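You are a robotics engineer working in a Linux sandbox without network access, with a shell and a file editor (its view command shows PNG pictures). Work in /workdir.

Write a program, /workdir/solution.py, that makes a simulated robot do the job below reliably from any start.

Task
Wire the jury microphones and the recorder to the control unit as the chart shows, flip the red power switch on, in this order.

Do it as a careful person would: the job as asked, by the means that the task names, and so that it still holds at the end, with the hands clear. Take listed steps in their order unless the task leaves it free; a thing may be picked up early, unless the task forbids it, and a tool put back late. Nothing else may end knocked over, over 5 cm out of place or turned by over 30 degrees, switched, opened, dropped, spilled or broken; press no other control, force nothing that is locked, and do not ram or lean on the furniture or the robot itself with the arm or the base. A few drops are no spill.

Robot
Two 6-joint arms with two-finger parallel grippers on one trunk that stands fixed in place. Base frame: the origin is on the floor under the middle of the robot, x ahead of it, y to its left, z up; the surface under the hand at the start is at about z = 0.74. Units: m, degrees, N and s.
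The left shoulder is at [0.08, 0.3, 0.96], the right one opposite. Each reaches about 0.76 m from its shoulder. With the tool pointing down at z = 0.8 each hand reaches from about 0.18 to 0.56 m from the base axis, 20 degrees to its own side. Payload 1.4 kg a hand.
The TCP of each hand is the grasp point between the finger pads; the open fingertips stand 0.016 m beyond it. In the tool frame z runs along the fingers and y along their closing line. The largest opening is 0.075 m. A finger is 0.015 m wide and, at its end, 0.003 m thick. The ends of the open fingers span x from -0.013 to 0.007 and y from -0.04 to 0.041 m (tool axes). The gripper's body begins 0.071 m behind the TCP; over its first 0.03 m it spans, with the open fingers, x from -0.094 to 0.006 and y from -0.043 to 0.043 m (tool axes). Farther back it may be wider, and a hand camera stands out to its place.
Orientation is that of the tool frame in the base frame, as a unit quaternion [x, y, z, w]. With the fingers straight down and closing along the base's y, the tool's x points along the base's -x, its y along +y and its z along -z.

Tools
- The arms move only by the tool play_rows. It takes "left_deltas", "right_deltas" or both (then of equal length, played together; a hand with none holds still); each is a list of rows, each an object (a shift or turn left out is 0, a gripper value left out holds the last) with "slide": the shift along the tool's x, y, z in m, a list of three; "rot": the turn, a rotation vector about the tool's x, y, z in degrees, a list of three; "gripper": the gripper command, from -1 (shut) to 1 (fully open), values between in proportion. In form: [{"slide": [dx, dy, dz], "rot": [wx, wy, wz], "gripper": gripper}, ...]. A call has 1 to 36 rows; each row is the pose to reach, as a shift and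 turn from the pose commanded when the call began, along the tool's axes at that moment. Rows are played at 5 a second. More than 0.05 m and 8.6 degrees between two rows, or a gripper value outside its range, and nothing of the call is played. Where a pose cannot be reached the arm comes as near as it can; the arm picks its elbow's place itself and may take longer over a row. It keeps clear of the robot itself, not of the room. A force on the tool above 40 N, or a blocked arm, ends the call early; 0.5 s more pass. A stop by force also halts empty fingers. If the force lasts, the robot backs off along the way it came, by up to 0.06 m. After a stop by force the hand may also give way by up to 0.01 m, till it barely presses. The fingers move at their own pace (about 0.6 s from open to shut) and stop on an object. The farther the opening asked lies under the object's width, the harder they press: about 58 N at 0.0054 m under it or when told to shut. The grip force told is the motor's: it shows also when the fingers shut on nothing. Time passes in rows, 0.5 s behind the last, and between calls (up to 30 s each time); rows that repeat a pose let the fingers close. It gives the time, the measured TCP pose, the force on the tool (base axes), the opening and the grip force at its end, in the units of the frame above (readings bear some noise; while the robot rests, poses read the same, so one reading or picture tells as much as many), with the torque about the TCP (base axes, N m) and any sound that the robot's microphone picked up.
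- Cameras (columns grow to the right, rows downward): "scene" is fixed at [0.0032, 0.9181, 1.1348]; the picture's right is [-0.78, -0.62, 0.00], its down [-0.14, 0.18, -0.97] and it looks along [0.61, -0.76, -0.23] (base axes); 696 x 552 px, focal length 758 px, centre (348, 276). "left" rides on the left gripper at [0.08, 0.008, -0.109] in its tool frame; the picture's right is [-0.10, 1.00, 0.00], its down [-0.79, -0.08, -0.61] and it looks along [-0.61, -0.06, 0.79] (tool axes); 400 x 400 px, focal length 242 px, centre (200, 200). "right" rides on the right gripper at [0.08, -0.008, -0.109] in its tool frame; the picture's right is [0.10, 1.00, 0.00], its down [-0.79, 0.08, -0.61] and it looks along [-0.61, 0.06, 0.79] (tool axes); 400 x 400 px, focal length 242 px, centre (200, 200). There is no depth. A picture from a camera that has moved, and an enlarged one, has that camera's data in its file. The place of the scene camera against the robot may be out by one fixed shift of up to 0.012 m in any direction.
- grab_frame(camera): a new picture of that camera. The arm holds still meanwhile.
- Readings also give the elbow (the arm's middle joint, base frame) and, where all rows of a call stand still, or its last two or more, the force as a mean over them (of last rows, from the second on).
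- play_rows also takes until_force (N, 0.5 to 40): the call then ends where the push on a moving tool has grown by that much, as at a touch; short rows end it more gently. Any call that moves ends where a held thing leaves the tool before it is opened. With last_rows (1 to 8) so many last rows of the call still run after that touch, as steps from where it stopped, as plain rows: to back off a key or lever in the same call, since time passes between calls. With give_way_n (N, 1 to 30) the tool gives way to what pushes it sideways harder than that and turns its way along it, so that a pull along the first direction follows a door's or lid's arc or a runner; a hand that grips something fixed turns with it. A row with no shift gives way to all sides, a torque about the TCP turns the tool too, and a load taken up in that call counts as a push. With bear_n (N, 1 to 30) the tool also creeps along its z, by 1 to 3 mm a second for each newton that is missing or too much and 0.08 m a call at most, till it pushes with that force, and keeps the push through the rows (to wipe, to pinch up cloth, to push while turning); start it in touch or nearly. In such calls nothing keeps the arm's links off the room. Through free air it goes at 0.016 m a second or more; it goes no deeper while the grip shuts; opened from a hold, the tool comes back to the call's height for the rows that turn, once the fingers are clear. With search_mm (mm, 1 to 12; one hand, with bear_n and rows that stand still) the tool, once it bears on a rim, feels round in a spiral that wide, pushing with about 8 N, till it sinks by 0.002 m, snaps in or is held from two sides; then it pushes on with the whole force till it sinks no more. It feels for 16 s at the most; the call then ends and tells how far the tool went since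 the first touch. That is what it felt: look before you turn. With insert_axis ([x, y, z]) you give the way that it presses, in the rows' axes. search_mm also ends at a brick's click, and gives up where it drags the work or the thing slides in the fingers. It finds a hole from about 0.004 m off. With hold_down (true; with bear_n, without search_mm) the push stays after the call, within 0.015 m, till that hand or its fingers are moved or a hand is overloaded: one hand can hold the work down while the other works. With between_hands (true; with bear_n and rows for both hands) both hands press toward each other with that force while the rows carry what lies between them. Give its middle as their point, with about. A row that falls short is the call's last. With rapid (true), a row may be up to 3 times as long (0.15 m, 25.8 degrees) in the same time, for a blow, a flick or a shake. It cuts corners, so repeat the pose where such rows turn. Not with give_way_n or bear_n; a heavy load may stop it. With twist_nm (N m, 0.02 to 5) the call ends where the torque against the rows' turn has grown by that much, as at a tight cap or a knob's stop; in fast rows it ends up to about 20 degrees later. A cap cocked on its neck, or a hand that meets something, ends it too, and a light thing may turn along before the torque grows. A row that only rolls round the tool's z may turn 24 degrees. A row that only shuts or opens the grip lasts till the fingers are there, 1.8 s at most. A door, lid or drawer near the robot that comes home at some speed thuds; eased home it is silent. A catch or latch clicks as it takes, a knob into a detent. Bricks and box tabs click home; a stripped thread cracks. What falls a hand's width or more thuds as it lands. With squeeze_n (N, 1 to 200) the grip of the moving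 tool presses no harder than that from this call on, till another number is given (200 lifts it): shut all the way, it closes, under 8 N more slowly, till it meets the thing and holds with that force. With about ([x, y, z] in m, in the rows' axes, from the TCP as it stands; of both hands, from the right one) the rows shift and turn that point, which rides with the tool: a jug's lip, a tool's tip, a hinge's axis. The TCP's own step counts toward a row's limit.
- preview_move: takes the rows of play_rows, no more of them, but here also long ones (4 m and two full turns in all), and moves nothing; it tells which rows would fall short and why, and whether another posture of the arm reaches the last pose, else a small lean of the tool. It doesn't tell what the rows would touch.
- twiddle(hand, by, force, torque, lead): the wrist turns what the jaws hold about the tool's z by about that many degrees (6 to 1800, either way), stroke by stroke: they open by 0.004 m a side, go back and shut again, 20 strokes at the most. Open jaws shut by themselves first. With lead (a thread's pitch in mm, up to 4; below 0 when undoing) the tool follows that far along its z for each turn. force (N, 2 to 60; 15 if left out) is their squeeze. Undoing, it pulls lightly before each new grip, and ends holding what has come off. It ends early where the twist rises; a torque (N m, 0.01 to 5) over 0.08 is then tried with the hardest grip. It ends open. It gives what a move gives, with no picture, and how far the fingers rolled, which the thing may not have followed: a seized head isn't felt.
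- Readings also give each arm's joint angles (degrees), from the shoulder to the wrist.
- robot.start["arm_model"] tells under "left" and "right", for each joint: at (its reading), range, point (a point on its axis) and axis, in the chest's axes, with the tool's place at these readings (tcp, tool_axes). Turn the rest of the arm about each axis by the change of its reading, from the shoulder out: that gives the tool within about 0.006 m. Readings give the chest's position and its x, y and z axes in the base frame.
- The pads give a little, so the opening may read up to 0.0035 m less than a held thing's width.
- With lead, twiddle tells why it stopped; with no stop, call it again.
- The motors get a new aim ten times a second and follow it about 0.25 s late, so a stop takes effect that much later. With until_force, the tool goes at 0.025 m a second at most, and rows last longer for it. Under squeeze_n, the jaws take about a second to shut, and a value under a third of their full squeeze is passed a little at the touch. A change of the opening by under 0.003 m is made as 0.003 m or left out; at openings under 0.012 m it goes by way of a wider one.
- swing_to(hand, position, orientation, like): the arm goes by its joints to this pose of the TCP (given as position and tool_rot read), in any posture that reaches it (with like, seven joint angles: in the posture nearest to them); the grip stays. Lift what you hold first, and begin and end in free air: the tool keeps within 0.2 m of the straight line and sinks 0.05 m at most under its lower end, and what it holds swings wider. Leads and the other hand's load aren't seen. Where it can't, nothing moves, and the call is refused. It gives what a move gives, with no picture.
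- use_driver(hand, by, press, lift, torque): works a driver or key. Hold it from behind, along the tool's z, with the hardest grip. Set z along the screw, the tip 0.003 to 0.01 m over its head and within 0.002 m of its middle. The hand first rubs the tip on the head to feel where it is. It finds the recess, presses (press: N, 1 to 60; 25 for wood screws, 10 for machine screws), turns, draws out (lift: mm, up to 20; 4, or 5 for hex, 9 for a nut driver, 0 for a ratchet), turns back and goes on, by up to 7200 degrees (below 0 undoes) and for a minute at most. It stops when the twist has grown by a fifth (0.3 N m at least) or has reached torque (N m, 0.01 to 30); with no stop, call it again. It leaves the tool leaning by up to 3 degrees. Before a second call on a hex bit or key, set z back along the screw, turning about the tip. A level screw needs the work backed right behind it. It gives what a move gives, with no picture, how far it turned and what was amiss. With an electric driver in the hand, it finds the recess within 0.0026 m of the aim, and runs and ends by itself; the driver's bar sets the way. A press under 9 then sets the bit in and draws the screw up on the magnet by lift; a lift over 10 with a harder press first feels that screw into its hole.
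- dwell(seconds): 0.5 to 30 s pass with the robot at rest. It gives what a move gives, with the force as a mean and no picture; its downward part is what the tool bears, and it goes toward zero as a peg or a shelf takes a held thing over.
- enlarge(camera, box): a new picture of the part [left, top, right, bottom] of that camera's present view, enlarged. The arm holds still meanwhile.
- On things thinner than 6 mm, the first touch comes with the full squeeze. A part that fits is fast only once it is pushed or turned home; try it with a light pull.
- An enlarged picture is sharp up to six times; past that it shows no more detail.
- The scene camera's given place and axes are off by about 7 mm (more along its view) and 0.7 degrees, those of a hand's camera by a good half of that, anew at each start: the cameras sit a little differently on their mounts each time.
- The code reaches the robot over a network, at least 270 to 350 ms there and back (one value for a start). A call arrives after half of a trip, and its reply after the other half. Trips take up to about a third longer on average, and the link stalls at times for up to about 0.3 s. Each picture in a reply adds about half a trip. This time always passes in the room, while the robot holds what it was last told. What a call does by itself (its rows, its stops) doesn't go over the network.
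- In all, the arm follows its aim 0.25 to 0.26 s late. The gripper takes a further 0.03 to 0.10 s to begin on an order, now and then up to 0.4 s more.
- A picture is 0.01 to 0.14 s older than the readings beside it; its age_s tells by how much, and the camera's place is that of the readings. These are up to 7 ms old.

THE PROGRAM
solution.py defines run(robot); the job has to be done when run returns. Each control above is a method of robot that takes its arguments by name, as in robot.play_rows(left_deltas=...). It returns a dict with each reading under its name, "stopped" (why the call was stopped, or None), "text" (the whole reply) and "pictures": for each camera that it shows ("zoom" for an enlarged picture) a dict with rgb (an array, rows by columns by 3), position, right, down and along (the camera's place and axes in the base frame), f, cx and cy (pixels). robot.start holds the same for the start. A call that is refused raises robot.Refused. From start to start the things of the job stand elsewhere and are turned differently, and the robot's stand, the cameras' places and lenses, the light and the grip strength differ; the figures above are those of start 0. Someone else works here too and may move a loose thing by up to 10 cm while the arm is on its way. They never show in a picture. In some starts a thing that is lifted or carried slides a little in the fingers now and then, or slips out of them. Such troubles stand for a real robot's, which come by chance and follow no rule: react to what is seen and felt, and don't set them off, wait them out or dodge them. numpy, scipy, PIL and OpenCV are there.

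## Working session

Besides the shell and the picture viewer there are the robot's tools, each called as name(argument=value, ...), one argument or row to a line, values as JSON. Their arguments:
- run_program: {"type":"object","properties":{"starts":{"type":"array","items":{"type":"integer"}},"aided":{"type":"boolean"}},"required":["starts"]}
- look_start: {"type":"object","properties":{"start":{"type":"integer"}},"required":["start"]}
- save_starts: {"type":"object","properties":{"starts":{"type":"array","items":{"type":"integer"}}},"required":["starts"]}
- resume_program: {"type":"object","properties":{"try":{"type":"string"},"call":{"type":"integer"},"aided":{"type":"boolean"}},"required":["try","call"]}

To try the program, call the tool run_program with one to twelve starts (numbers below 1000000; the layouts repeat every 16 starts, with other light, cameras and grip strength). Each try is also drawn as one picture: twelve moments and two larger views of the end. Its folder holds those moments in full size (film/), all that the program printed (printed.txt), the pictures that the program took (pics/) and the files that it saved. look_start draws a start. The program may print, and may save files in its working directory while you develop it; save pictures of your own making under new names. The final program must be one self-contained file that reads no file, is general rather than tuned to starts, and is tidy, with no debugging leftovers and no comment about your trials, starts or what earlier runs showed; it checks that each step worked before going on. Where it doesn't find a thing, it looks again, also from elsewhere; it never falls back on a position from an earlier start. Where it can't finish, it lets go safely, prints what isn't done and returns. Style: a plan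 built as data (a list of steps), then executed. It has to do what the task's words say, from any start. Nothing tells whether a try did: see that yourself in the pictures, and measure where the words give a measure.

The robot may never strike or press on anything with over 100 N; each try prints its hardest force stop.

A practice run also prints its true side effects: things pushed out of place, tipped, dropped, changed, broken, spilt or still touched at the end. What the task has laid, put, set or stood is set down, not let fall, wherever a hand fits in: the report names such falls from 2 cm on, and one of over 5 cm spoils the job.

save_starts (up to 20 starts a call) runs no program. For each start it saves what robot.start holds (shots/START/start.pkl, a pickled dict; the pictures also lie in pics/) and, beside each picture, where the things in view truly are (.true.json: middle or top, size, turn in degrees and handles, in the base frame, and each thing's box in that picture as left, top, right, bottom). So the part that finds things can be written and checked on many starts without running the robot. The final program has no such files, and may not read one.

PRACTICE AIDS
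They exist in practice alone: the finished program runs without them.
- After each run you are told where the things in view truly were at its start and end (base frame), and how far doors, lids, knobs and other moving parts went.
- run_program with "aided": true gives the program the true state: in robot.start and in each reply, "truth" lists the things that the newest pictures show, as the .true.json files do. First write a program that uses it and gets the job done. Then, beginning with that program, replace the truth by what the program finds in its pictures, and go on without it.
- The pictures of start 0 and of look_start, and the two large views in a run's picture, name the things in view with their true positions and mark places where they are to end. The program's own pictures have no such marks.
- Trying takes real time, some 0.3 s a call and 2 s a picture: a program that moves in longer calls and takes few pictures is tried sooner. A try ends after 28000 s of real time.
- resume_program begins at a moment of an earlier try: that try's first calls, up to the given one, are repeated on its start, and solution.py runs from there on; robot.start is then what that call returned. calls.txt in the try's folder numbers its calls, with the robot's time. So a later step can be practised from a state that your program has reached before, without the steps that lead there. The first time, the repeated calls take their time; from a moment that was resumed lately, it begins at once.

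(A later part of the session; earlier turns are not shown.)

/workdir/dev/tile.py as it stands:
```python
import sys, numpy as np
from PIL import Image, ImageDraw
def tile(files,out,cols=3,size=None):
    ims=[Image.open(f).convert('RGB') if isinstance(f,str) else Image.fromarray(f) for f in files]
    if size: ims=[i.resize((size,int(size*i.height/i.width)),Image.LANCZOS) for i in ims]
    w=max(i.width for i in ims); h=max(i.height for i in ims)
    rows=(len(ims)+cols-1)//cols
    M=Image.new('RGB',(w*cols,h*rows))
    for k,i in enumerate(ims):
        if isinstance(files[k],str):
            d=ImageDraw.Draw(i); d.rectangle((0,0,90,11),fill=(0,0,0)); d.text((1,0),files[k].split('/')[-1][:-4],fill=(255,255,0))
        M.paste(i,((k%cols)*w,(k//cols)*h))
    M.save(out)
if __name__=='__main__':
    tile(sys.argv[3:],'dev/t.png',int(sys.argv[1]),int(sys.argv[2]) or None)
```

View /workdir/dev/t.png

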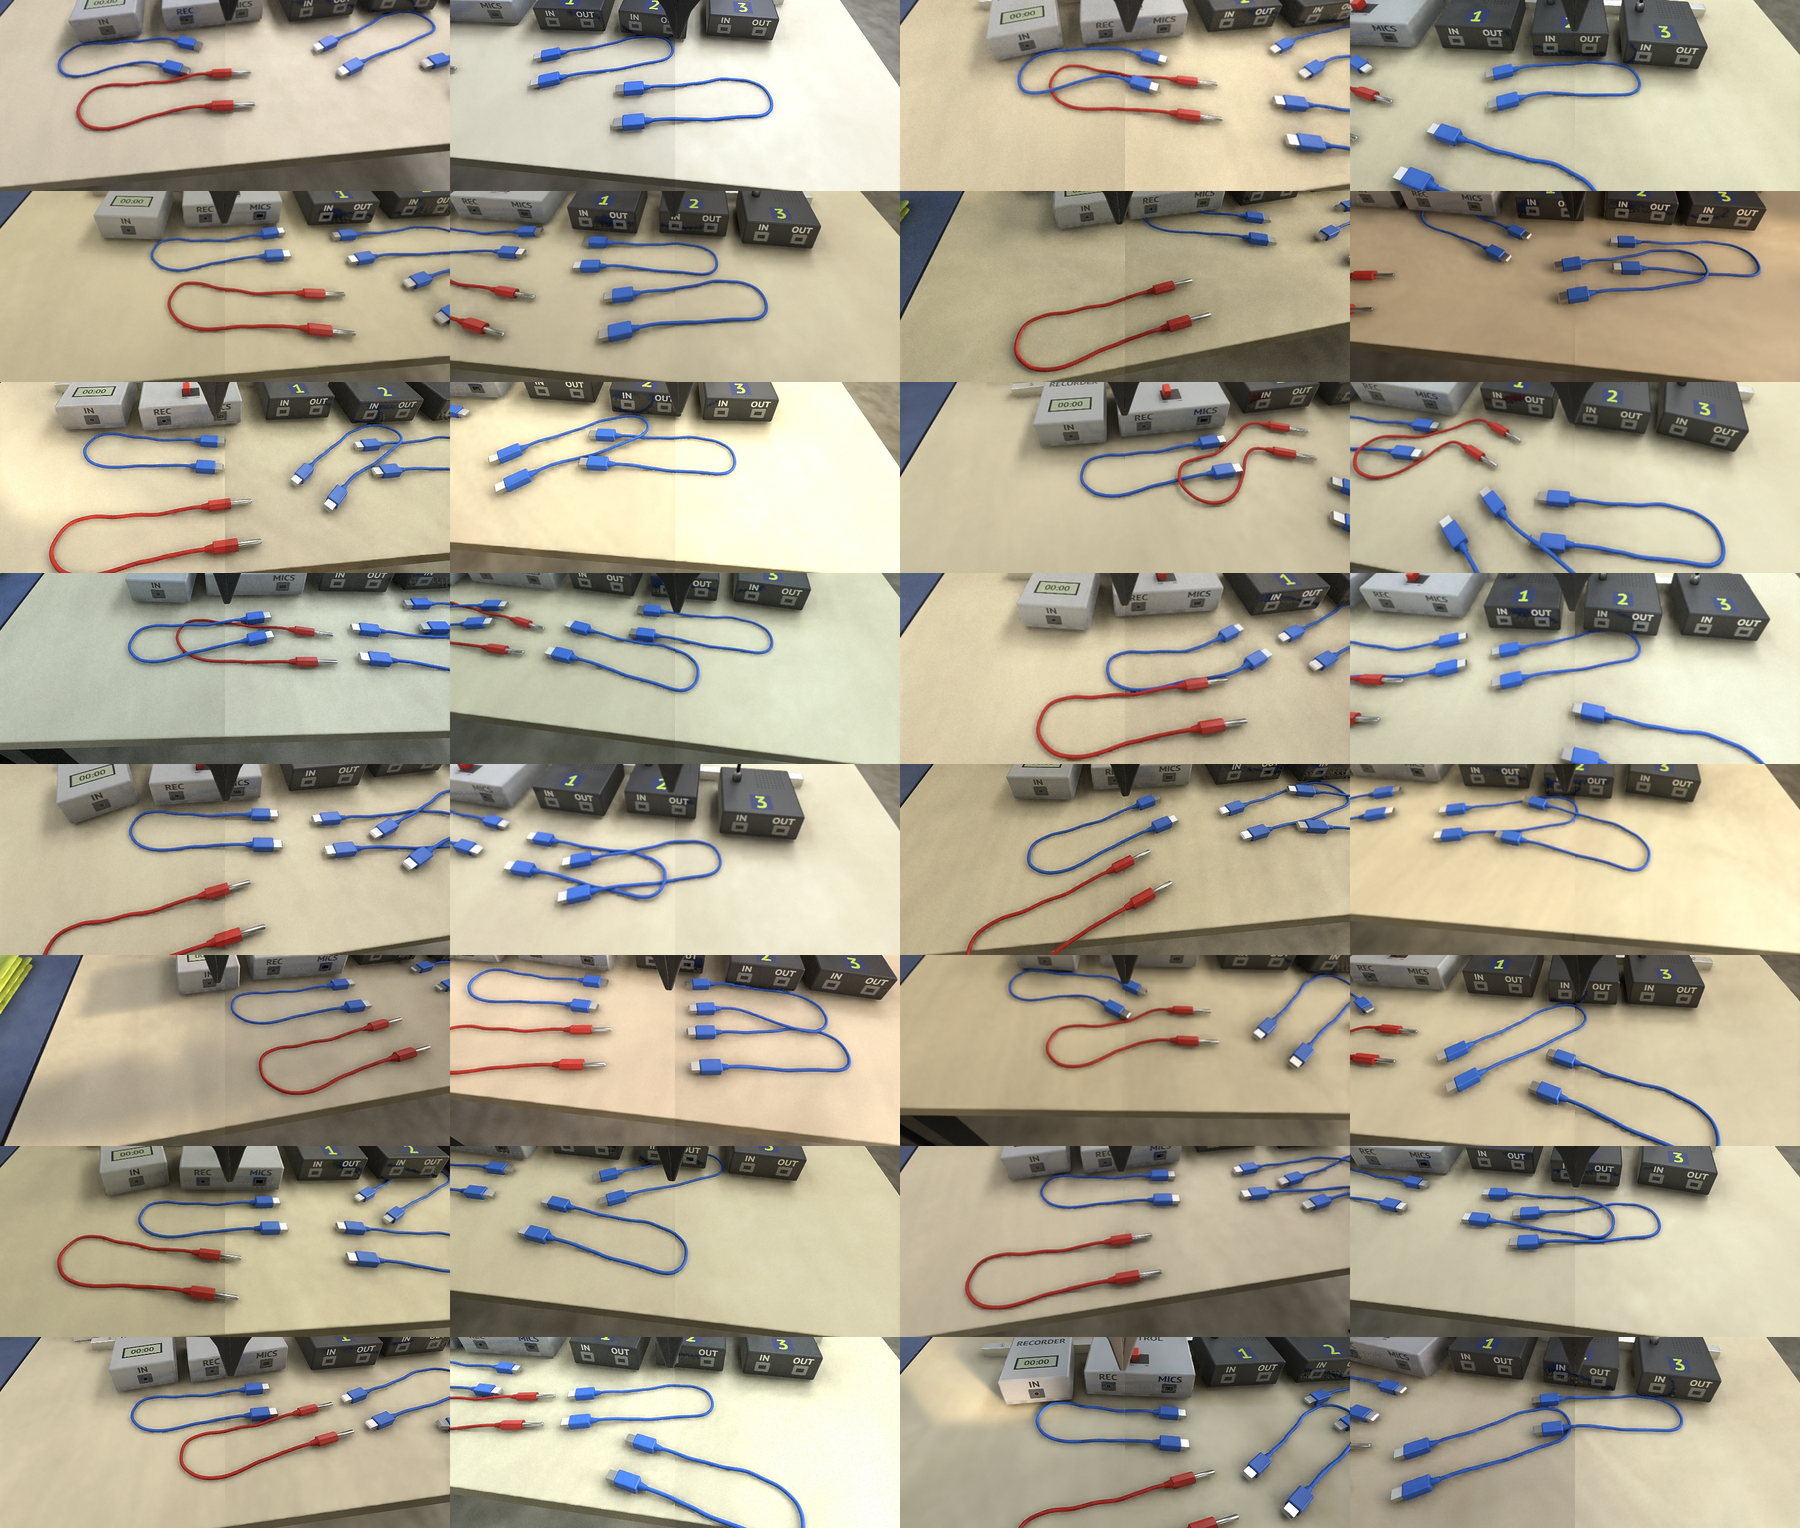

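```bash
cd /workdir; cat > dev/a.py <<'E'
import pickle,sys,numpy as np,cv2,glob
from scipy.spatial.transform import Rotation as Rot
np.set_printoptions(suppress=True,linewidth=170,precision=1)
out={}
for s in range(16):
    L=pickle.load(open(glob.glob(f'runs/00[67]_start{s}/log.pkl')[0],'rb'))['pics']
    for p in L:
        if p['tag']!='finger': continue
        g=cv2.resize(p['rgb'].max(2),None,fx=3,fy=3,interpolation=cv2.INTER_CUBIC).astype(float)
        bg=np.median(g[:300]); m=(g<0.5*(bg+50)).astype('u1')
        m=cv2.morphologyEx(m,cv2.MORPH_OPEN,np.ones((5,5)))
        n,lab=cv2.connectedComponents(m)
        tp,tR=p['tool']; Rc=tR.T@np.column_stack([p['right'],p['down'],p['along']]); Tc=tR.T@(p['position']-tp)
        def bp(u,v):
            r=Rc@np.array([((u+.5)/3-p['cx'])/p['f'],((v+.5)/3-p['cy'])/p['f'],1]); return (Tc+r*(0.005-Tc[0])/r[0])*1000
        row=[]
        for sg,cols in ((-1,slice(0,600)),(1,slice(600,1200))):
            l=np.bincount(lab[1000,cols][lab[1000,cols]>0]).argmax(); mm=np.zeros_like(m); mm[:,cols]=lab[:,cols]==l
            vs=np.nonzero(mm.any(1))[0]; v0=vs[0]; apex=bp(np.nonzero(mm[v0+6])[0].mean(),v0-.5)
            prof=[]
            for dv in (12,30,60,90,120,150):
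                us=np.nonzero(mm[v0+dv])[0]; o=bp(us[0]-.5 if sg<0 else us[-1]+.5,v0+dv)-apex; i=bp(us[-1]+.5 if sg<0 else us[0]-.5,v0+dv)-apex
                prof+=[o[2],o[1]*sg,i[1]*sg]
            row.append(np.r_[apex[1:],prof])
        out.setdefault(p['side'],[]).append(row)
for k,v in out.items():
    v=np.array(v); print(k); print(np.median(v,0)); print('std',v.std(0)[:,:2]); print(v[:,1,0]-v[:,0,0]); print(v[0,:,:2])
E
python3 dev/a.py
cat > dev/b.py <<'E'
import pickle,sys,numpy as np,cv2,glob
np.set_printoptions(suppress=True,linewidth=170,precision=1)
L=pickle.load(open('runs/004_start0/log.pkl','rb'))
p=L[3]['pictures']['left']
Rc=np.array([[-0.099, 0.995, 0.0], [-0.786, -0.078, -0.613], [-0.611, -0.061, 0.79]]).T; Tc=np.array([.08,.008,-.1085])+Rc@np.array([1.82,-5.32,-0.85])/1000
g=p['rgb'].max(2)
for v in (184,188,194,200,206,212,220):
    us=np.nonzero(g[v,160:235]<90)[0]+160
    o=[]
    for u in (us[0],us[-1]+1):
        r=Rc@np.array([(u-200)/p['f'],(v+.5-200)/p['f'],1]); o.append((Tc+r*(0.005-Tc[0])/r[0])*1000)
    print(v,o)
for u,v in ((165,235),(227,235),(130,295),(260,295),(262,270),(132,270),(82,330),(340,345)):
    r=Rc@np.array([(u-200)/p['f'],(v+.5-200)/p['f'],1]); print(u,v,(Tc+r*(0.005-Tc[0])/r[0])*1000)
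E
python3 dev/b.py
```

```text
left
[[-39.   18.1  -2.1   1.7  -2.5  -5.3   2.2  -3.7 -10.4   3.1  -5.9 -15.3   3.9  -7.8 -19.8   4.7  -8.8 -24.2   5.6  -9.8]
 [ 40.6  17.   -2.6   1.4  -2.2  -6.1   2.   -3.1 -11.6   2.9  -4.4 -16.7   3.9  -5.6 -21.6   4.7  -6.5 -26.1   5.6  -7. ]]
std [[ 8.2  9.4]
 [ 9.6 17.8]]
[ 73.9  98.7  79.   79.1  80.3  78.6  83.   84.9  82.6  52.5  75.2  81.  101.9  74.1  56.2  80.4]
[[-37.1   6.8]
 [ 36.8   7. ]]
right
[[-40.4  20.1  -2.8   1.4  -2.3  -6.4   2.   -3.1 -12.1   3.   -4.4 -17.5   4.   -5.7 -22.5   4.9  -6.5 -27.3   5.8  -7.2]
 [ 38.4  20.2  -2.1   1.7  -2.4  -5.4   2.3  -3.7 -10.2   3.2  -5.9 -15.4   4.2  -7.5 -20.    5.2  -9.1 -24.6   6.  -10.1]]
std [[ 7.7 15.8]
 [ 7.8  5.3]]
[77.  79.6 75.3 76.4 48.6 86.1 79.1 79.7 73.7 41.9 82.3 84.9 78.2 83.5 83.4 81.4]
[[-40.6  22.1]
 [ 36.4  22.9]]
184 [array([ 5. , -1.2, 12.3]), array([ 5. ,  2.3, 11.7])]
188 [array([ 5. , -1.7,  8.2]), array([5. , 2.9, 7.6])]
194 [array([ 5. , -2.7,  2.6]), array([5. , 4. , 1.7])]
200 [array([ 5. , -4.2, -2.7]), array([ 5. ,  5. , -3.9])]
206 [array([ 5. , -5.1, -7.7]), array([ 5.,  6., -9.])]
212 [array([  5. ,  -6.4, -12.4]), array([  5. ,   7.4, -14. ])]
220 [array([  5. , -17.7, -17.2]), array([  5. ,  10.1, -20.2])]
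165 235 [  5.  -13.9 -27.8]
227 235 [  5.   14.5 -30.5]
130 295 [  5.  -23.6 -57.2]
260 295 [  5.   23.3 -59.9]
262 270 [  5.   26.  -49.8]
132 270 [  5.  -25.3 -46.1]
82 330 [  5.  -37.2 -69. ]
340 345 [  5.   42.9 -76.6]
```

```bash
cd /workdir; mkdir -p src; cat > src/p1_geometry.py <<'E'
"""Wire the jury microphones and the recorder to the control unit, then switch it on.

The hand cameras do all the measuring. The printed socket plates serve as
targets for finding the boxes and for calibrating the arms; each plug is
measured on the table and again in the fingers, and is lined up with its socket
in one and the same picture before it is pushed home.
"""
import itertools
from dataclasses import dataclass

import cv2
import numpy as np
from scipy import ndimage
from scipy.spatial.transform import Rotation

MM = 0.001
TABLE = 0.74
UP = np.array([0.0, 0.0, 1.0])


# ------------------------------------------------------------------ geometry

def turn(vector):
    """The rotation matrix of a rotation vector in radians."""
    return cv2.Rodrigues(np.asarray(vector, float))[0]


def turn_vector(matrix):
    return Rotation.from_matrix(matrix).as_rotvec()


def unit(vectors):
    return vectors / np.maximum(np.linalg.norm(vectors, axis=-1, keepdims=True), 1e-12)


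def wrap(angle):
    return (angle + np.pi) % (2 * np.pi) - np.pi


@dataclass
class Pose:
    R: np.ndarray
    p: np.ndarray

    def __matmul__(self, other):
        return Pose(self.R @ other.R, self.R @ other.p + self.p)

    def inverse(self):
        return Pose(self.R.T, -self.R.T @ self.p)

    def apply(self, points):
        return np.asarray(points) @ self.R.T + self.p

    def shifted(self, shift):
        """Moved along the outer frame's axes."""
        return Pose(self.R, self.p + shift)

    def advanced(self, x=0.0, y=0.0, z=0.0):
        """Moved along its own axes."""
        return Pose(self.R, self.apply([x, y, z]))

    def nudged(self, twist):
        """Shifted by twist[:3] and turned on the spot by twist[3:]."""
        return Pose(turn(twist[3:]) @ self.R, self.p + twist[:3])

    def toward(self, other, share):
        step = turn_vector(other.R @ self.R.T)
        return self.nudged(share * np.r_[other.p - self.p, step])

    @property
    def yaw(self):
        return np.arctan2(self.R[1, 0], self.R[0, 0])


def level_pose(x, y, z, yaw):
    return Pose(turn(UP * yaw), np.array([x, y, z], float))


def screw(axis, point, angle):
    R = turn(axis * angle)
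    return Pose(R, point - R @ point)


def hand_rotation(tilt, yaw=0.0, lean=0.0):
    """Fingers down, tilted forward, leant sideways and headed by yaw (degrees)."""
    return Rotation.from_euler("yxz", [180 - tilt, lean, yaw], degrees=True).as_matrix()


def tukey(residuals, limit):
    return np.clip(1 - (residuals / limit) ** 2, 0, None) ** 2


# ---------------------------------------------------------------- the things

SOCKET_HEIGHT = 25 * MM
BOX_HEIGHT = 58 * MM
BOX_DEPTH = 120 * MM
PLATE = np.array([24.5, 22.0]) * MM
SLOT = np.array([13.6, 10.0]) * MM
RING = 8.3 * MM
LABEL_BAND = (15.2 * MM, 27.8 * MM)
LABEL_WIDTH = {"IN": 15 * MM, "OUT": 32.8 * MM, "REC": 29.7 * MM, "MICS": 37.6 * MM}


@dataclass(frozen=True)
class BoxKind:
    """A box's front: its width, its shade and its sockets as label: (offset to the left, plug colour)."""
    width: float
    dark: bool
    sockets: dict


MICROPHONE = BoxKind(125 * MM, True, {"IN": (33 * MM, "blue"), "OUT": (-33 * MM, "blue")})
BOXES = {
    "recorder": BoxKind(110 * MM, False, {"IN": (0.0, "red")}),
    "control": BoxKind(180 * MM, False, {"REC": (51 * MM, "red"), "MICS": (-51 * MM, "blue")}),
    "microphone 1": MICROPHONE,
    "microphone 2": MICROPHONE,
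    "microphone 3": MICROPHONE,
}

FINGERTIP = np.array([5.0, 0.0, 16.0]) * MM
FINGER_PROFILE = np.array([
    # tool z, forward reach (tool -x), thickness
    [16, 8, 2], [-8, 24, 6], [-20, 33, 10], [-36, 58, 19], [-50, 92, 27], [-71, 94, 32]]) * MM
E
cat > src/p2_pictures.py <<'E'


# ------------------------------------------------------------------ pictures

class Picture:
    """A hand camera's picture. Its pose is the best estimate of where the camera truly was."""

    def __init__(self, shot, arm):
        self.rgb = shot["rgb"].astype(np.float32)
        self.f = shot["f"]
        self.centre = np.array([shot["cx"], shot["cy"]]) - 0.5
        self.arm = arm
        self.gap = arm.gap
        self.joints = arm.joints.copy()
        self.read_tool = camera_pose(shot) @ arm.given_mount.inverse()
        self.pose = arm.corrected(self.read_tool, self.joints) @ arm.mount
        self._channels = {}

    def widen(self, right_half):
        """Join the neighbouring enlargement on, matching its exposure."""
        seam = np.median((self.rgb[:, -2:].mean(1) + 1) / (right_half["rgb"][:, :2].mean(1) + 1), axis=0)
        self.rgb = np.hstack([self.rgb, right_half["rgb"] * seam.astype(np.float32)])

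    @property
    def tool(self):
        return self.pose @ self.arm.mount.inverse()

    def channel(self, name):
        if name not in self._channels:
            r, g, b = cv2.split(self.rgb)
            if name == "free":
                image = self._free_of_hand()
            elif name == "grey":
                image = (r + g + b) / 3
            elif name == "light":
                image = self.rgb.max(2)
            elif name == "blue":
                image = b - r
            elif name == "red":
                image = r - g
            elif name == "is blue":
                image = (b - r > 0.33 * b + 8) & (b > 85)
            elif name == "is red":
                image = (r - np.maximum(g, b) > 0.42 * r + 8) & (r > 60)
            else:
                leads = cv2.dilate(self.channel("is blue") + self.channel("is red"), np.ones((5, 5)))
                image = self.channel("free") * (leads == 0)
            self._channels[name] = image.astype(np.float32)
        return self._channels[name]

    def _free_of_hand(self):
        mask = np.ones(self.rgb.shape[:2], np.uint8)
        to_camera = self.arm.mount.inverse()
        for part in hand_parts(self.gap, margin=0.6 * MM):
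            pixels = self._pixels(to_camera.apply(part))
            cv2.fillConvexPoly(mask, cv2.convexHull(np.round(pixels).astype(np.int32)), 0)
        return mask

    def _pixels(self, local):
        return self.f * local[..., :2] / np.maximum(local[..., 2:], 5 * MM) + self.centre

    def project(self, points):
        return self._pixels((np.asarray(points) - self.pose.p) @ self.pose.R)

    def scale(self, points):
        """Pixels per metre at these points."""
        return self.f / np.maximum((np.asarray(points) - self.pose.p) @ self.pose.R[:, 2], 5 * MM)

    def read(self, name, pixels):
        """A channel's values at these pixels; zero outside the picture."""
        pixels = np.asarray(pixels, np.float32)
        grid = pixels.reshape(len(pixels), -1, 2)
        values = cv2.remap(self.channel(name), grid, None, cv2.INTER_LINEAR)
        return values.reshape(pixels.shape[:-1])

    def sample(self, name, points):
        return self.read(name, self.project(points))

    def on_plane(self, pixels, height):
        rays = np.concatenate([(pixels - self.centre) / self.f, np.ones(pixels.shape[:-1] + (1,))], -1) @ self.pose.R.T
        return self.pose.p + rays * (height - self.pose.p[2]) / np.minimum(rays[..., 2:], -1e-3)

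    def slopes(self, points, normals):
        """How far each point's image moves along its pixel normal as the point moves in the room."""
        local = (points - self.pose.p) @ self.pose.R
        along = -(normals * local[:, :2]).sum(1, keepdims=True) / local[:, 2:]
        return (np.hstack([normals, along]) * self.f / local[:, 2:]) @ self.pose.R.T

    def find_edges(self, name, pixels, normals, reach, sign, length=2.0, mask="free"):
        """Offsets along the normals to the nearest clear edge, and each edge's strength.

        sign is +1 where the channel rises along the normal, -1 where it falls, 0 for a thin light line.
        """
        steps = np.arange(-np.ceil(reach + 2), np.ceil(reach + 2) + 0.1, 0.5)
        tangents = normals[:, ::-1] * [1, -1] * np.reshape(length, (-1, 1))
        grid = (pixels[:, None, None] + steps[:, None, None] * normals[:, None, None]
                + np.linspace(-1, 1, 5)[:, None] * tangents[:, None, None])
        profile = self.read(name, grid).mean(2)
        usable = ndimage.minimum_filter1d(self.read(mask, grid).min(2), 7, axis=1) > 0.99
        sign = np.broadcast_to(sign, len(pixels))[:, None]
        rise = 2 * ndimage.gaussian_filter1d(profile, 2.0, axis=1, order=1, mode="nearest")
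        line = -6 * ndimage.gaussian_filter1d(profile, 2.4, axis=1, order=2, mode="nearest")
        response = np.where(sign == 0, line, rise * sign)
        left, middle, right = response[:, :-2], response[:, 1:-1], response[:, 2:]
        steps = steps[1:-1]
        peak = (middle >= left) & (middle > right) & usable[:, 1:-1] & (np.abs(steps) <= reach)
        merit = np.where(peak, middle * (1 - 0.5 * (steps / reach) ** 2), 0)
        rows, best = np.arange(len(pixels)), merit.argmax(1)
        left, middle, right = left[rows, best], middle[rows, best], right[rows, best]
        offset = steps[best] + 0.25 * np.clip((right - left) / np.maximum(2 * middle - left - right, 1e-6), -1, 1)
        return offset, np.where(merit[rows, best] > 0, middle, 0)

    def edge_normals(self, points, tangents, outwards):
        """Where edge points appear, and the pixel normals that point to their outer side."""
        pixels = self.project(points)
        normals = unit(self.project(points + MM * tangents) - pixels)[:, ::-1] * [1, -1]
        side = ((self.project(points + MM * outwards) - pixels) * normals).sum(1, keepdims=True)
        return pixels, normals * np.where(side < 0, -1, 1)


def camera_pose(shot):
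    axes = np.column_stack([shot["right"], shot["down"], shot["along"]])
    return Pose(Rotation.from_matrix(axes).as_matrix(), np.array(shot["position"], float))


def hand_parts(gap, margin=0.0):
    """The fingers and the gripper's body as convex clouds of points in the tool frame."""
    parts = []
    for side in (-1, 1):
        rings = [[(x, side * (gap / 2 + y), z + margin) for x in (FINGERTIP[0] + margin, -reach)
                  for y in (-margin, thickness + margin)] for z, reach, thickness in FINGER_PROFILE]
        parts += [np.array(low + high) for low, high in zip(rings, rings[1:])]
    parts.append(np.array(list(itertools.product((0.008, -0.094), (-0.05, 0.05), (-0.052, -0.1)))))
    return parts


def masked_match(image, mask, template, least=0.45):
    """Normalised correlation of a template over an image, counting only unmasked pixels."""
    def total(a, b):
        return cv2.matchTemplate(a, b, cv2.TM_CCORR)

    image = (image - image[mask > 0].mean() if mask.any() else image) * mask
    template = template - template.mean()
    ones = np.ones_like(template)
    count = np.maximum(total(mask, ones), 1)
    image_sum, template_sum = total(image, ones), total(mask, template)
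    covariance = total(image, template) - image_sum * template_sum / count
    spread = (np.maximum(total(image * image, ones) - image_sum ** 2 / count, 4 * count)
              * np.maximum(total(mask, template * template) - template_sum ** 2 / count, 1e-3 * count))
    return np.where(count >= least * template.size, covariance / np.sqrt(spread), 0)


def fit_fingers(picture):
    """Where the camera sits on its hand, from the outlines of the open fingertips; None if they aren't clear."""
    picture.pose = picture.arm.given_mount
    points, tangents, outwards, sides = [], [], [], []
    for side in (-1, 1):
        inner = FINGERTIP + [0, side * picture.gap / 2, 0]
        edges = [(inner + [0, side * FINGER_BACK[0], 0], np.array([0, side * FINGER_BACK[1], -1]), side, 4, 22),
                 (inner + [0, 0, FINGER_END[0]], np.array([-1, 0, FINGER_END[1]]), -side, 2.5, 10)]
        for start, along, facing, near, far in edges:
            for distance in np.linspace(near, far, 10):
                points.append(start + along * distance * MM)
                tangents.append(along)
                outwards.append([0, facing, 0])
                sides.append(side)
    points, tangents, outwards, sides = map(np.array, (points, tangents, outwards, sides))

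    pixels, normals = picture.edge_normals(points, tangents, outwards)
    shifts = np.stack(np.meshgrid(np.arange(-70, 71.0), np.arange(-80, 81.0)), -1).reshape(-1, 1, 2)
    found = np.zeros_like(pixels)
    for side in (-1, 1):
        mine = sides == side
        outside, inside = (picture.read("light", pixels[mine] + shifts + way * 2 * normals[mine]) for way in (1, -1))
        contrast = np.clip((outside - inside) / (outside + inside + 20), -0.1, 0.3) * (np.minimum(outside, inside) > 0)
        found[mine] = pixels[mine] + shifts[contrast.mean(1).argmax()]
    for _ in range(5):
        slopes = np.vstack([picture.slopes(points, np.tile(axis, (len(points), 1))) for axis in np.eye(2)])
        misfit = (picture.project(points) - found).T.ravel()
        picture.pose = picture.pose.shifted(np.linalg.lstsq(slopes, misfit, rcond=None)[0])

    picture._channels["free"] = np.ones(picture.rgb.shape[:2], np.float32)
    for reach in (6, 4, 3, 2, 2):
        pixels, normals = picture.edge_normals(points, tangents, outwards)
        offset, strength = picture.find_edges("light", pixels, normals, reach, 1)
        weight = (strength > 5) * tukey(offset, reach + 0.5)
        slopes = picture.slopes(points, normals)
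        slopes = np.hstack([-slopes, np.cross(slopes, points - FINGERTIP)])
        stiffness = np.diag([1e3] * 3 + [0.3 / np.radians(0.4) ** 2] * 3)
        off_given = np.r_[0, 0, 0, turn_vector(picture.pose.R @ picture.arm.given_mount.R.T)]
        step = np.linalg.solve(slopes.T @ (weight[:, None] * slopes) + stiffness,
                               slopes.T @ (weight * offset) - stiffness @ off_given)
        about_tip = Pose(turn(step[3:]), FINGERTIP - turn(step[3:]) @ FINGERTIP + step[:3])
        picture.pose = about_tip @ picture.pose
    picture.debug = (offset, strength, pixels)
    agreed = ((strength > 5) & (np.abs(offset) < 1)).reshape(4, -1).mean(1)
    plausible = np.linalg.norm(picture.pose.p - picture.arm.given_mount.p) < 22 * MM
    return picture.pose if agreed.min() >= 0.5 and plausible else None


FINGER_BACK = (1.9 * MM, 0.175)
FINGER_END = (0.0, 0.0)
E
cat > src/p3_arm.py <<'E'


# ---------------------------------------------------------------------- arms

class Arm:
    """One arm: its kinematics, its calibration and its moves, all in true poses."""

    ERROR_SPREAD = np.r_[np.radians([1.5] * 6 + [0.4] * 3), [1.5 * MM] * 3]

    def __init__(self, robot, side):
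        self.robot, self.side = robot, side
        self.sign = 1 if side == "left" else -1
        model = robot.start["arm_model"][side]
        self.moving = [j for j, axis in enumerate(model["axis"]) if np.linalg.norm(axis) > 0.5]
        chest = Pose(np.array(robot.start["chest axes"]).T, np.array(robot.start["chest position"]))
        self.home = np.radians(model["at"])[self.moving]
        self.limits = np.radians(model["range"])[self.moving]
        self.axes = unit(np.array(model["axis"])[self.moving] @ chest.R.T)
        self.points = chest.apply(np.array(model["point"])[self.moving])
        self.take_readings(robot.start)
        self.home_tool = self.read_tool
        self.command = self.read_tool
        self.given_mount = self.read_tool.inverse() @ camera_pose(robot.start["pictures"][side])
        self.mount = self.given_mount
        self.errors = np.zeros(len(self.ERROR_SPREAD))

    def take_readings(self, reply):
        self.read_tool = Pose(Rotation.from_quat(reply[self.side + "_tool_rot"]).as_matrix(),
                              np.array(reply[self.side + "_position"]))
        self.joints = np.radians(reply[self.side + "_joint angles"])[self.moving]
        self.gap = reply[self.side + "_finger_gap"]
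        self.force = np.array(reply[self.side + "_force"])

    def chain(self, joints):
        """The joints' axes, points on them, and the tool's pose at these angles."""
        moved = Pose(np.eye(3), np.zeros(3))
        axes, points = [], []
        for axis, point, angle in zip(self.axes, self.points, joints - self.home):
            axes.append(moved.R @ axis)
            points.append(moved.apply(point))
            moved = moved @ screw(axis, point, angle)
        return np.array(axes), np.array(points), moved @ self.home_tool

    def solve(self, tool, seed=None):
        """Joint angles for a tool pose, and how far (radians) they stay inside their limits; below 0 if out of reach."""
        joints = (self.home if seed is None else seed).copy()
        for _ in range(40):
            axes, points, now = self.chain(joints)
            miss = np.r_[tool.p - now.p, 0.2 * turn_vector(tool.R @ now.R.T)]
            if np.linalg.norm(miss) < 0.3 * MM:
                return joints, min((joints - self.limits[:, 0]).min(), (self.limits[:, 1] - joints).min())
            slopes = np.hstack([np.cross(axes, now.p - points), 0.2 * axes]).T
            step = np.linalg.solve(slopes.T @ slopes + 1e-5 * np.eye(6), slopes.T @ miss)
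            step *= min(1, 0.5 / np.abs(step).max())
            joints = np.clip(joints + step, self.limits[:, 0] - 0.1, self.limits[:, 1] + 0.1)
        return joints, -1.0

    def error_axes(self, read_tool, joints):
        """The axes about which the true hand is turned from the read one: the joints, and the mount at the fingertips."""
        axes, points, _ = self.chain(joints)
        return np.vstack([axes, read_tool.R.T]), np.vstack([points, [read_tool.apply(FINGERTIP)] * 3])

    def corrected(self, read_tool, joints):
        pose = read_tool
        for axis, point, angle in list(zip(*self.error_axes(read_tool, joints), self.errors))[::-1]:
            pose = screw(axis, point, angle) @ pose
        return pose.shifted(self.errors[9:])

    def error_slopes(self, read_tool, joints, point):
        """How a frame at this point of the hand shifts and turns with each of the arm's errors."""
        axes, points = self.error_axes(read_tool, joints)
        return np.hstack([np.hstack([np.cross(axes, point - points), axes]).T, np.eye(6, 3)])

    @property
    def tool(self):
        return self.corrected(self.read_tool, self.joints)

    def as_read(self, tool):
        """What the readings will say when the tool is truly at this pose."""
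        joints, _ = self.solve(tool, self.joints)
        joints = joints - self.errors[:6]
        read = tool
        for _ in range(2):
            read = read @ self.corrected(read, joints).inverse() @ tool
        return read
E
cat > dev/lib.py <<'E'
import glob,pickle,sys,numpy as np
np.set_printoptions(suppress=True,linewidth=170,precision=2)
SRC=''.join(open(f).read() for f in sorted(glob.glob('/workdir/src/p*.py')))
exec(compile(SRC,'SRC','exec'),globals())
class FakeRobot:
    def __init__(s,n): s.start=pickle.load(open(f'/workdir/shots/{n}/start.pkl','rb'))
def survey(n):
    L=pickle.load(open(glob.glob(f'/workdir/runs/00[67]_start{n}/log.pkl')[0],'rb'))['pics']
    r=FakeRobot(n); return r,L
def mkpic(p,arm,second=None):
    arm.joints=np.radians(p['q'])[arm.moving]; arm.gap=p.get('gap',0.075)
    pic=Picture(p,arm)
    if second is not None: pic.widen(second)
    return pic
E
cat > dev/a.py <<'E'
sys_path=__import__('sys').path.insert(0,'dev')
from lib import *
from tile import tile
res=[];ims=[];offs=[]
for s in range(16):
    r,L=survey(s)
    for p in L:
        if p['tag']!='finger': continue
        A=Arm(r,p['side']); pic=mkpic(p,A); m=fit_fingers(pic)
        d=(pic.pose.p-A.given_mount.p)*1000; o,st,px=pic.debug
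        print(s,p['side'],m is not None,d,np.degrees(turn_vector(pic.pose.R@A.given_mount.R.T)),o[st>5].std().round(2))
        if m is not None: res.append(d); offs.append(o if p['side']=='left' else np.roll(o,20))
        im=p['rgb'].copy()
        for u in px: cv2.circle(im,tuple(np.round(u).astype(int)),1,(255,0,0),-1)
        ims.append(im[90:330])
print(np.mean(res,0),np.std(res,0)); print(np.median(offs,0).reshape(4,10))
tile(ims,'dev/t.png',6,260)
E
python3 dev/a.py
```

```text
0 left True [3.26 1.49 2.84] [-0.01  0.1   0.05] 0.1
0 right True [ 0.09  1.81 -9.34] [-0.19  0.09  0.17] 0.05
1 left True [-1.17  1.44 -2.03] [-0.33  0.17  0.35] 0.1
1 right True [-2.52  1.68  3.37] [ 0.31  0.1  -0.33] 0.09
2 left True [-1.67 -1.   -0.67] [-0.03  0.06 -0.  ] 0.06
2 right True [2.04 0.01 1.38] [ 0.13 -0.03 -0.04] 0.08
3 left True [-1.72 -3.78 -0.95] [-0.1   0.08  0.3 ] 0.07
3 right True [ 0.7  -0.39  0.97] [-0.18  0.16  0.14] 0.07
4 left True [-2.61 -5.32  0.68] [-0.12 -0.09  0.15] 0.06
4 right True [-5.09  3.3   8.09] [-0.02  0.16  0.01] 0.08
5 left True [-1.18 -1.42 -2.33] [-0.11 -0.02  0.01] 0.05
5 right True [-7.68  0.08  2.79] [-0.14  0.1   0.1 ] 0.05
6 left True [ 1.59  0.54 -4.9 ] [ 0.13  0.01 -0.14] 0.07
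6 right True [-1.97  1.6  -6.94] [-0.06  0.03  0.01] 0.11
7 left True [-6.49 -1.41  8.22] [ 0.02  0.13 -0.22] 0.1
7 right True [-2.15 -0.55 -3.13] [ 0.06  0.02 -0.08] 0.06
8 left True [-5.03 -1.22  0.73] [-0.23 -0.01  0.06] 0.06
8 right True [ 3.35 -1.73 -4.05] [ 0.03  0.01 -0.09] 0.06
9 left True [-3.81 -0.86  2.71] [-0.28  0.01  0.32] 0.05
9 right True [ 2.4  -4.61 -2.51] [0.1  0.08 0.14] 0.11
10 left True [ 2.08 -4.03 -1.36] [ 0.21 -0.04 -0.08] 0.05
10 right True [-4.84 -2.14  2.26] [ 0.07  0.13 -0.16] 0.06
11 left True [-3.12 -0.73  4.78] [-0.24  0.15  0.04] 0.1
11 right True [-6.82  3.61  1.54] [-0.14  0.01 -0.18] 0.09
12 left True [-6.55  0.66  3.67] [-0.39  0.02  0.32] 0.07
12 right True [-6.63 -0.48  6.74] [ 0.14 -0.11 -0.26] 0.1
13 left True [ 2.39 -2.49 -0.78] [0.04 0.14 0.07] 0.07
13 right True [-5.32  1.11 -1.73] [-0.24  0.05  0.38] 0.06
14 left True [-4.9   1.63 -2.36] [ 0.11  0.05 -0.21] 0.07
14 right True [-5.47 -0.98  8.3 ] [ 0.37  0.02 -0.25] 0.06
15 left True [-2.87 -1.62  1.15] [ 0.07 -0.03 -0.11] 0.05
15 right True [-3.85  1.3   0.96] [-0.03 -0.11 -0.1 ] 0.06
[-2.36 -0.45  0.57] [3.24 2.11 4.09]
[[-0.03 -0.06 -0.02 -0.03 -0.01  0.01  0.01  0.03  0.02  0.05]
 [-0.02  0.01 -0.01  0.01 -0.01 -0.   -0.02 -0.02 -0.01 -0.03]
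 [-0.   -0.01 -0.01 -0.   -0.01 -0.01  0.01  0.01  0.03  0.03]
 [-0.11  0.    0.01  0.03  0.    0.03  0.06  0.02  0.03  0.03]]
```

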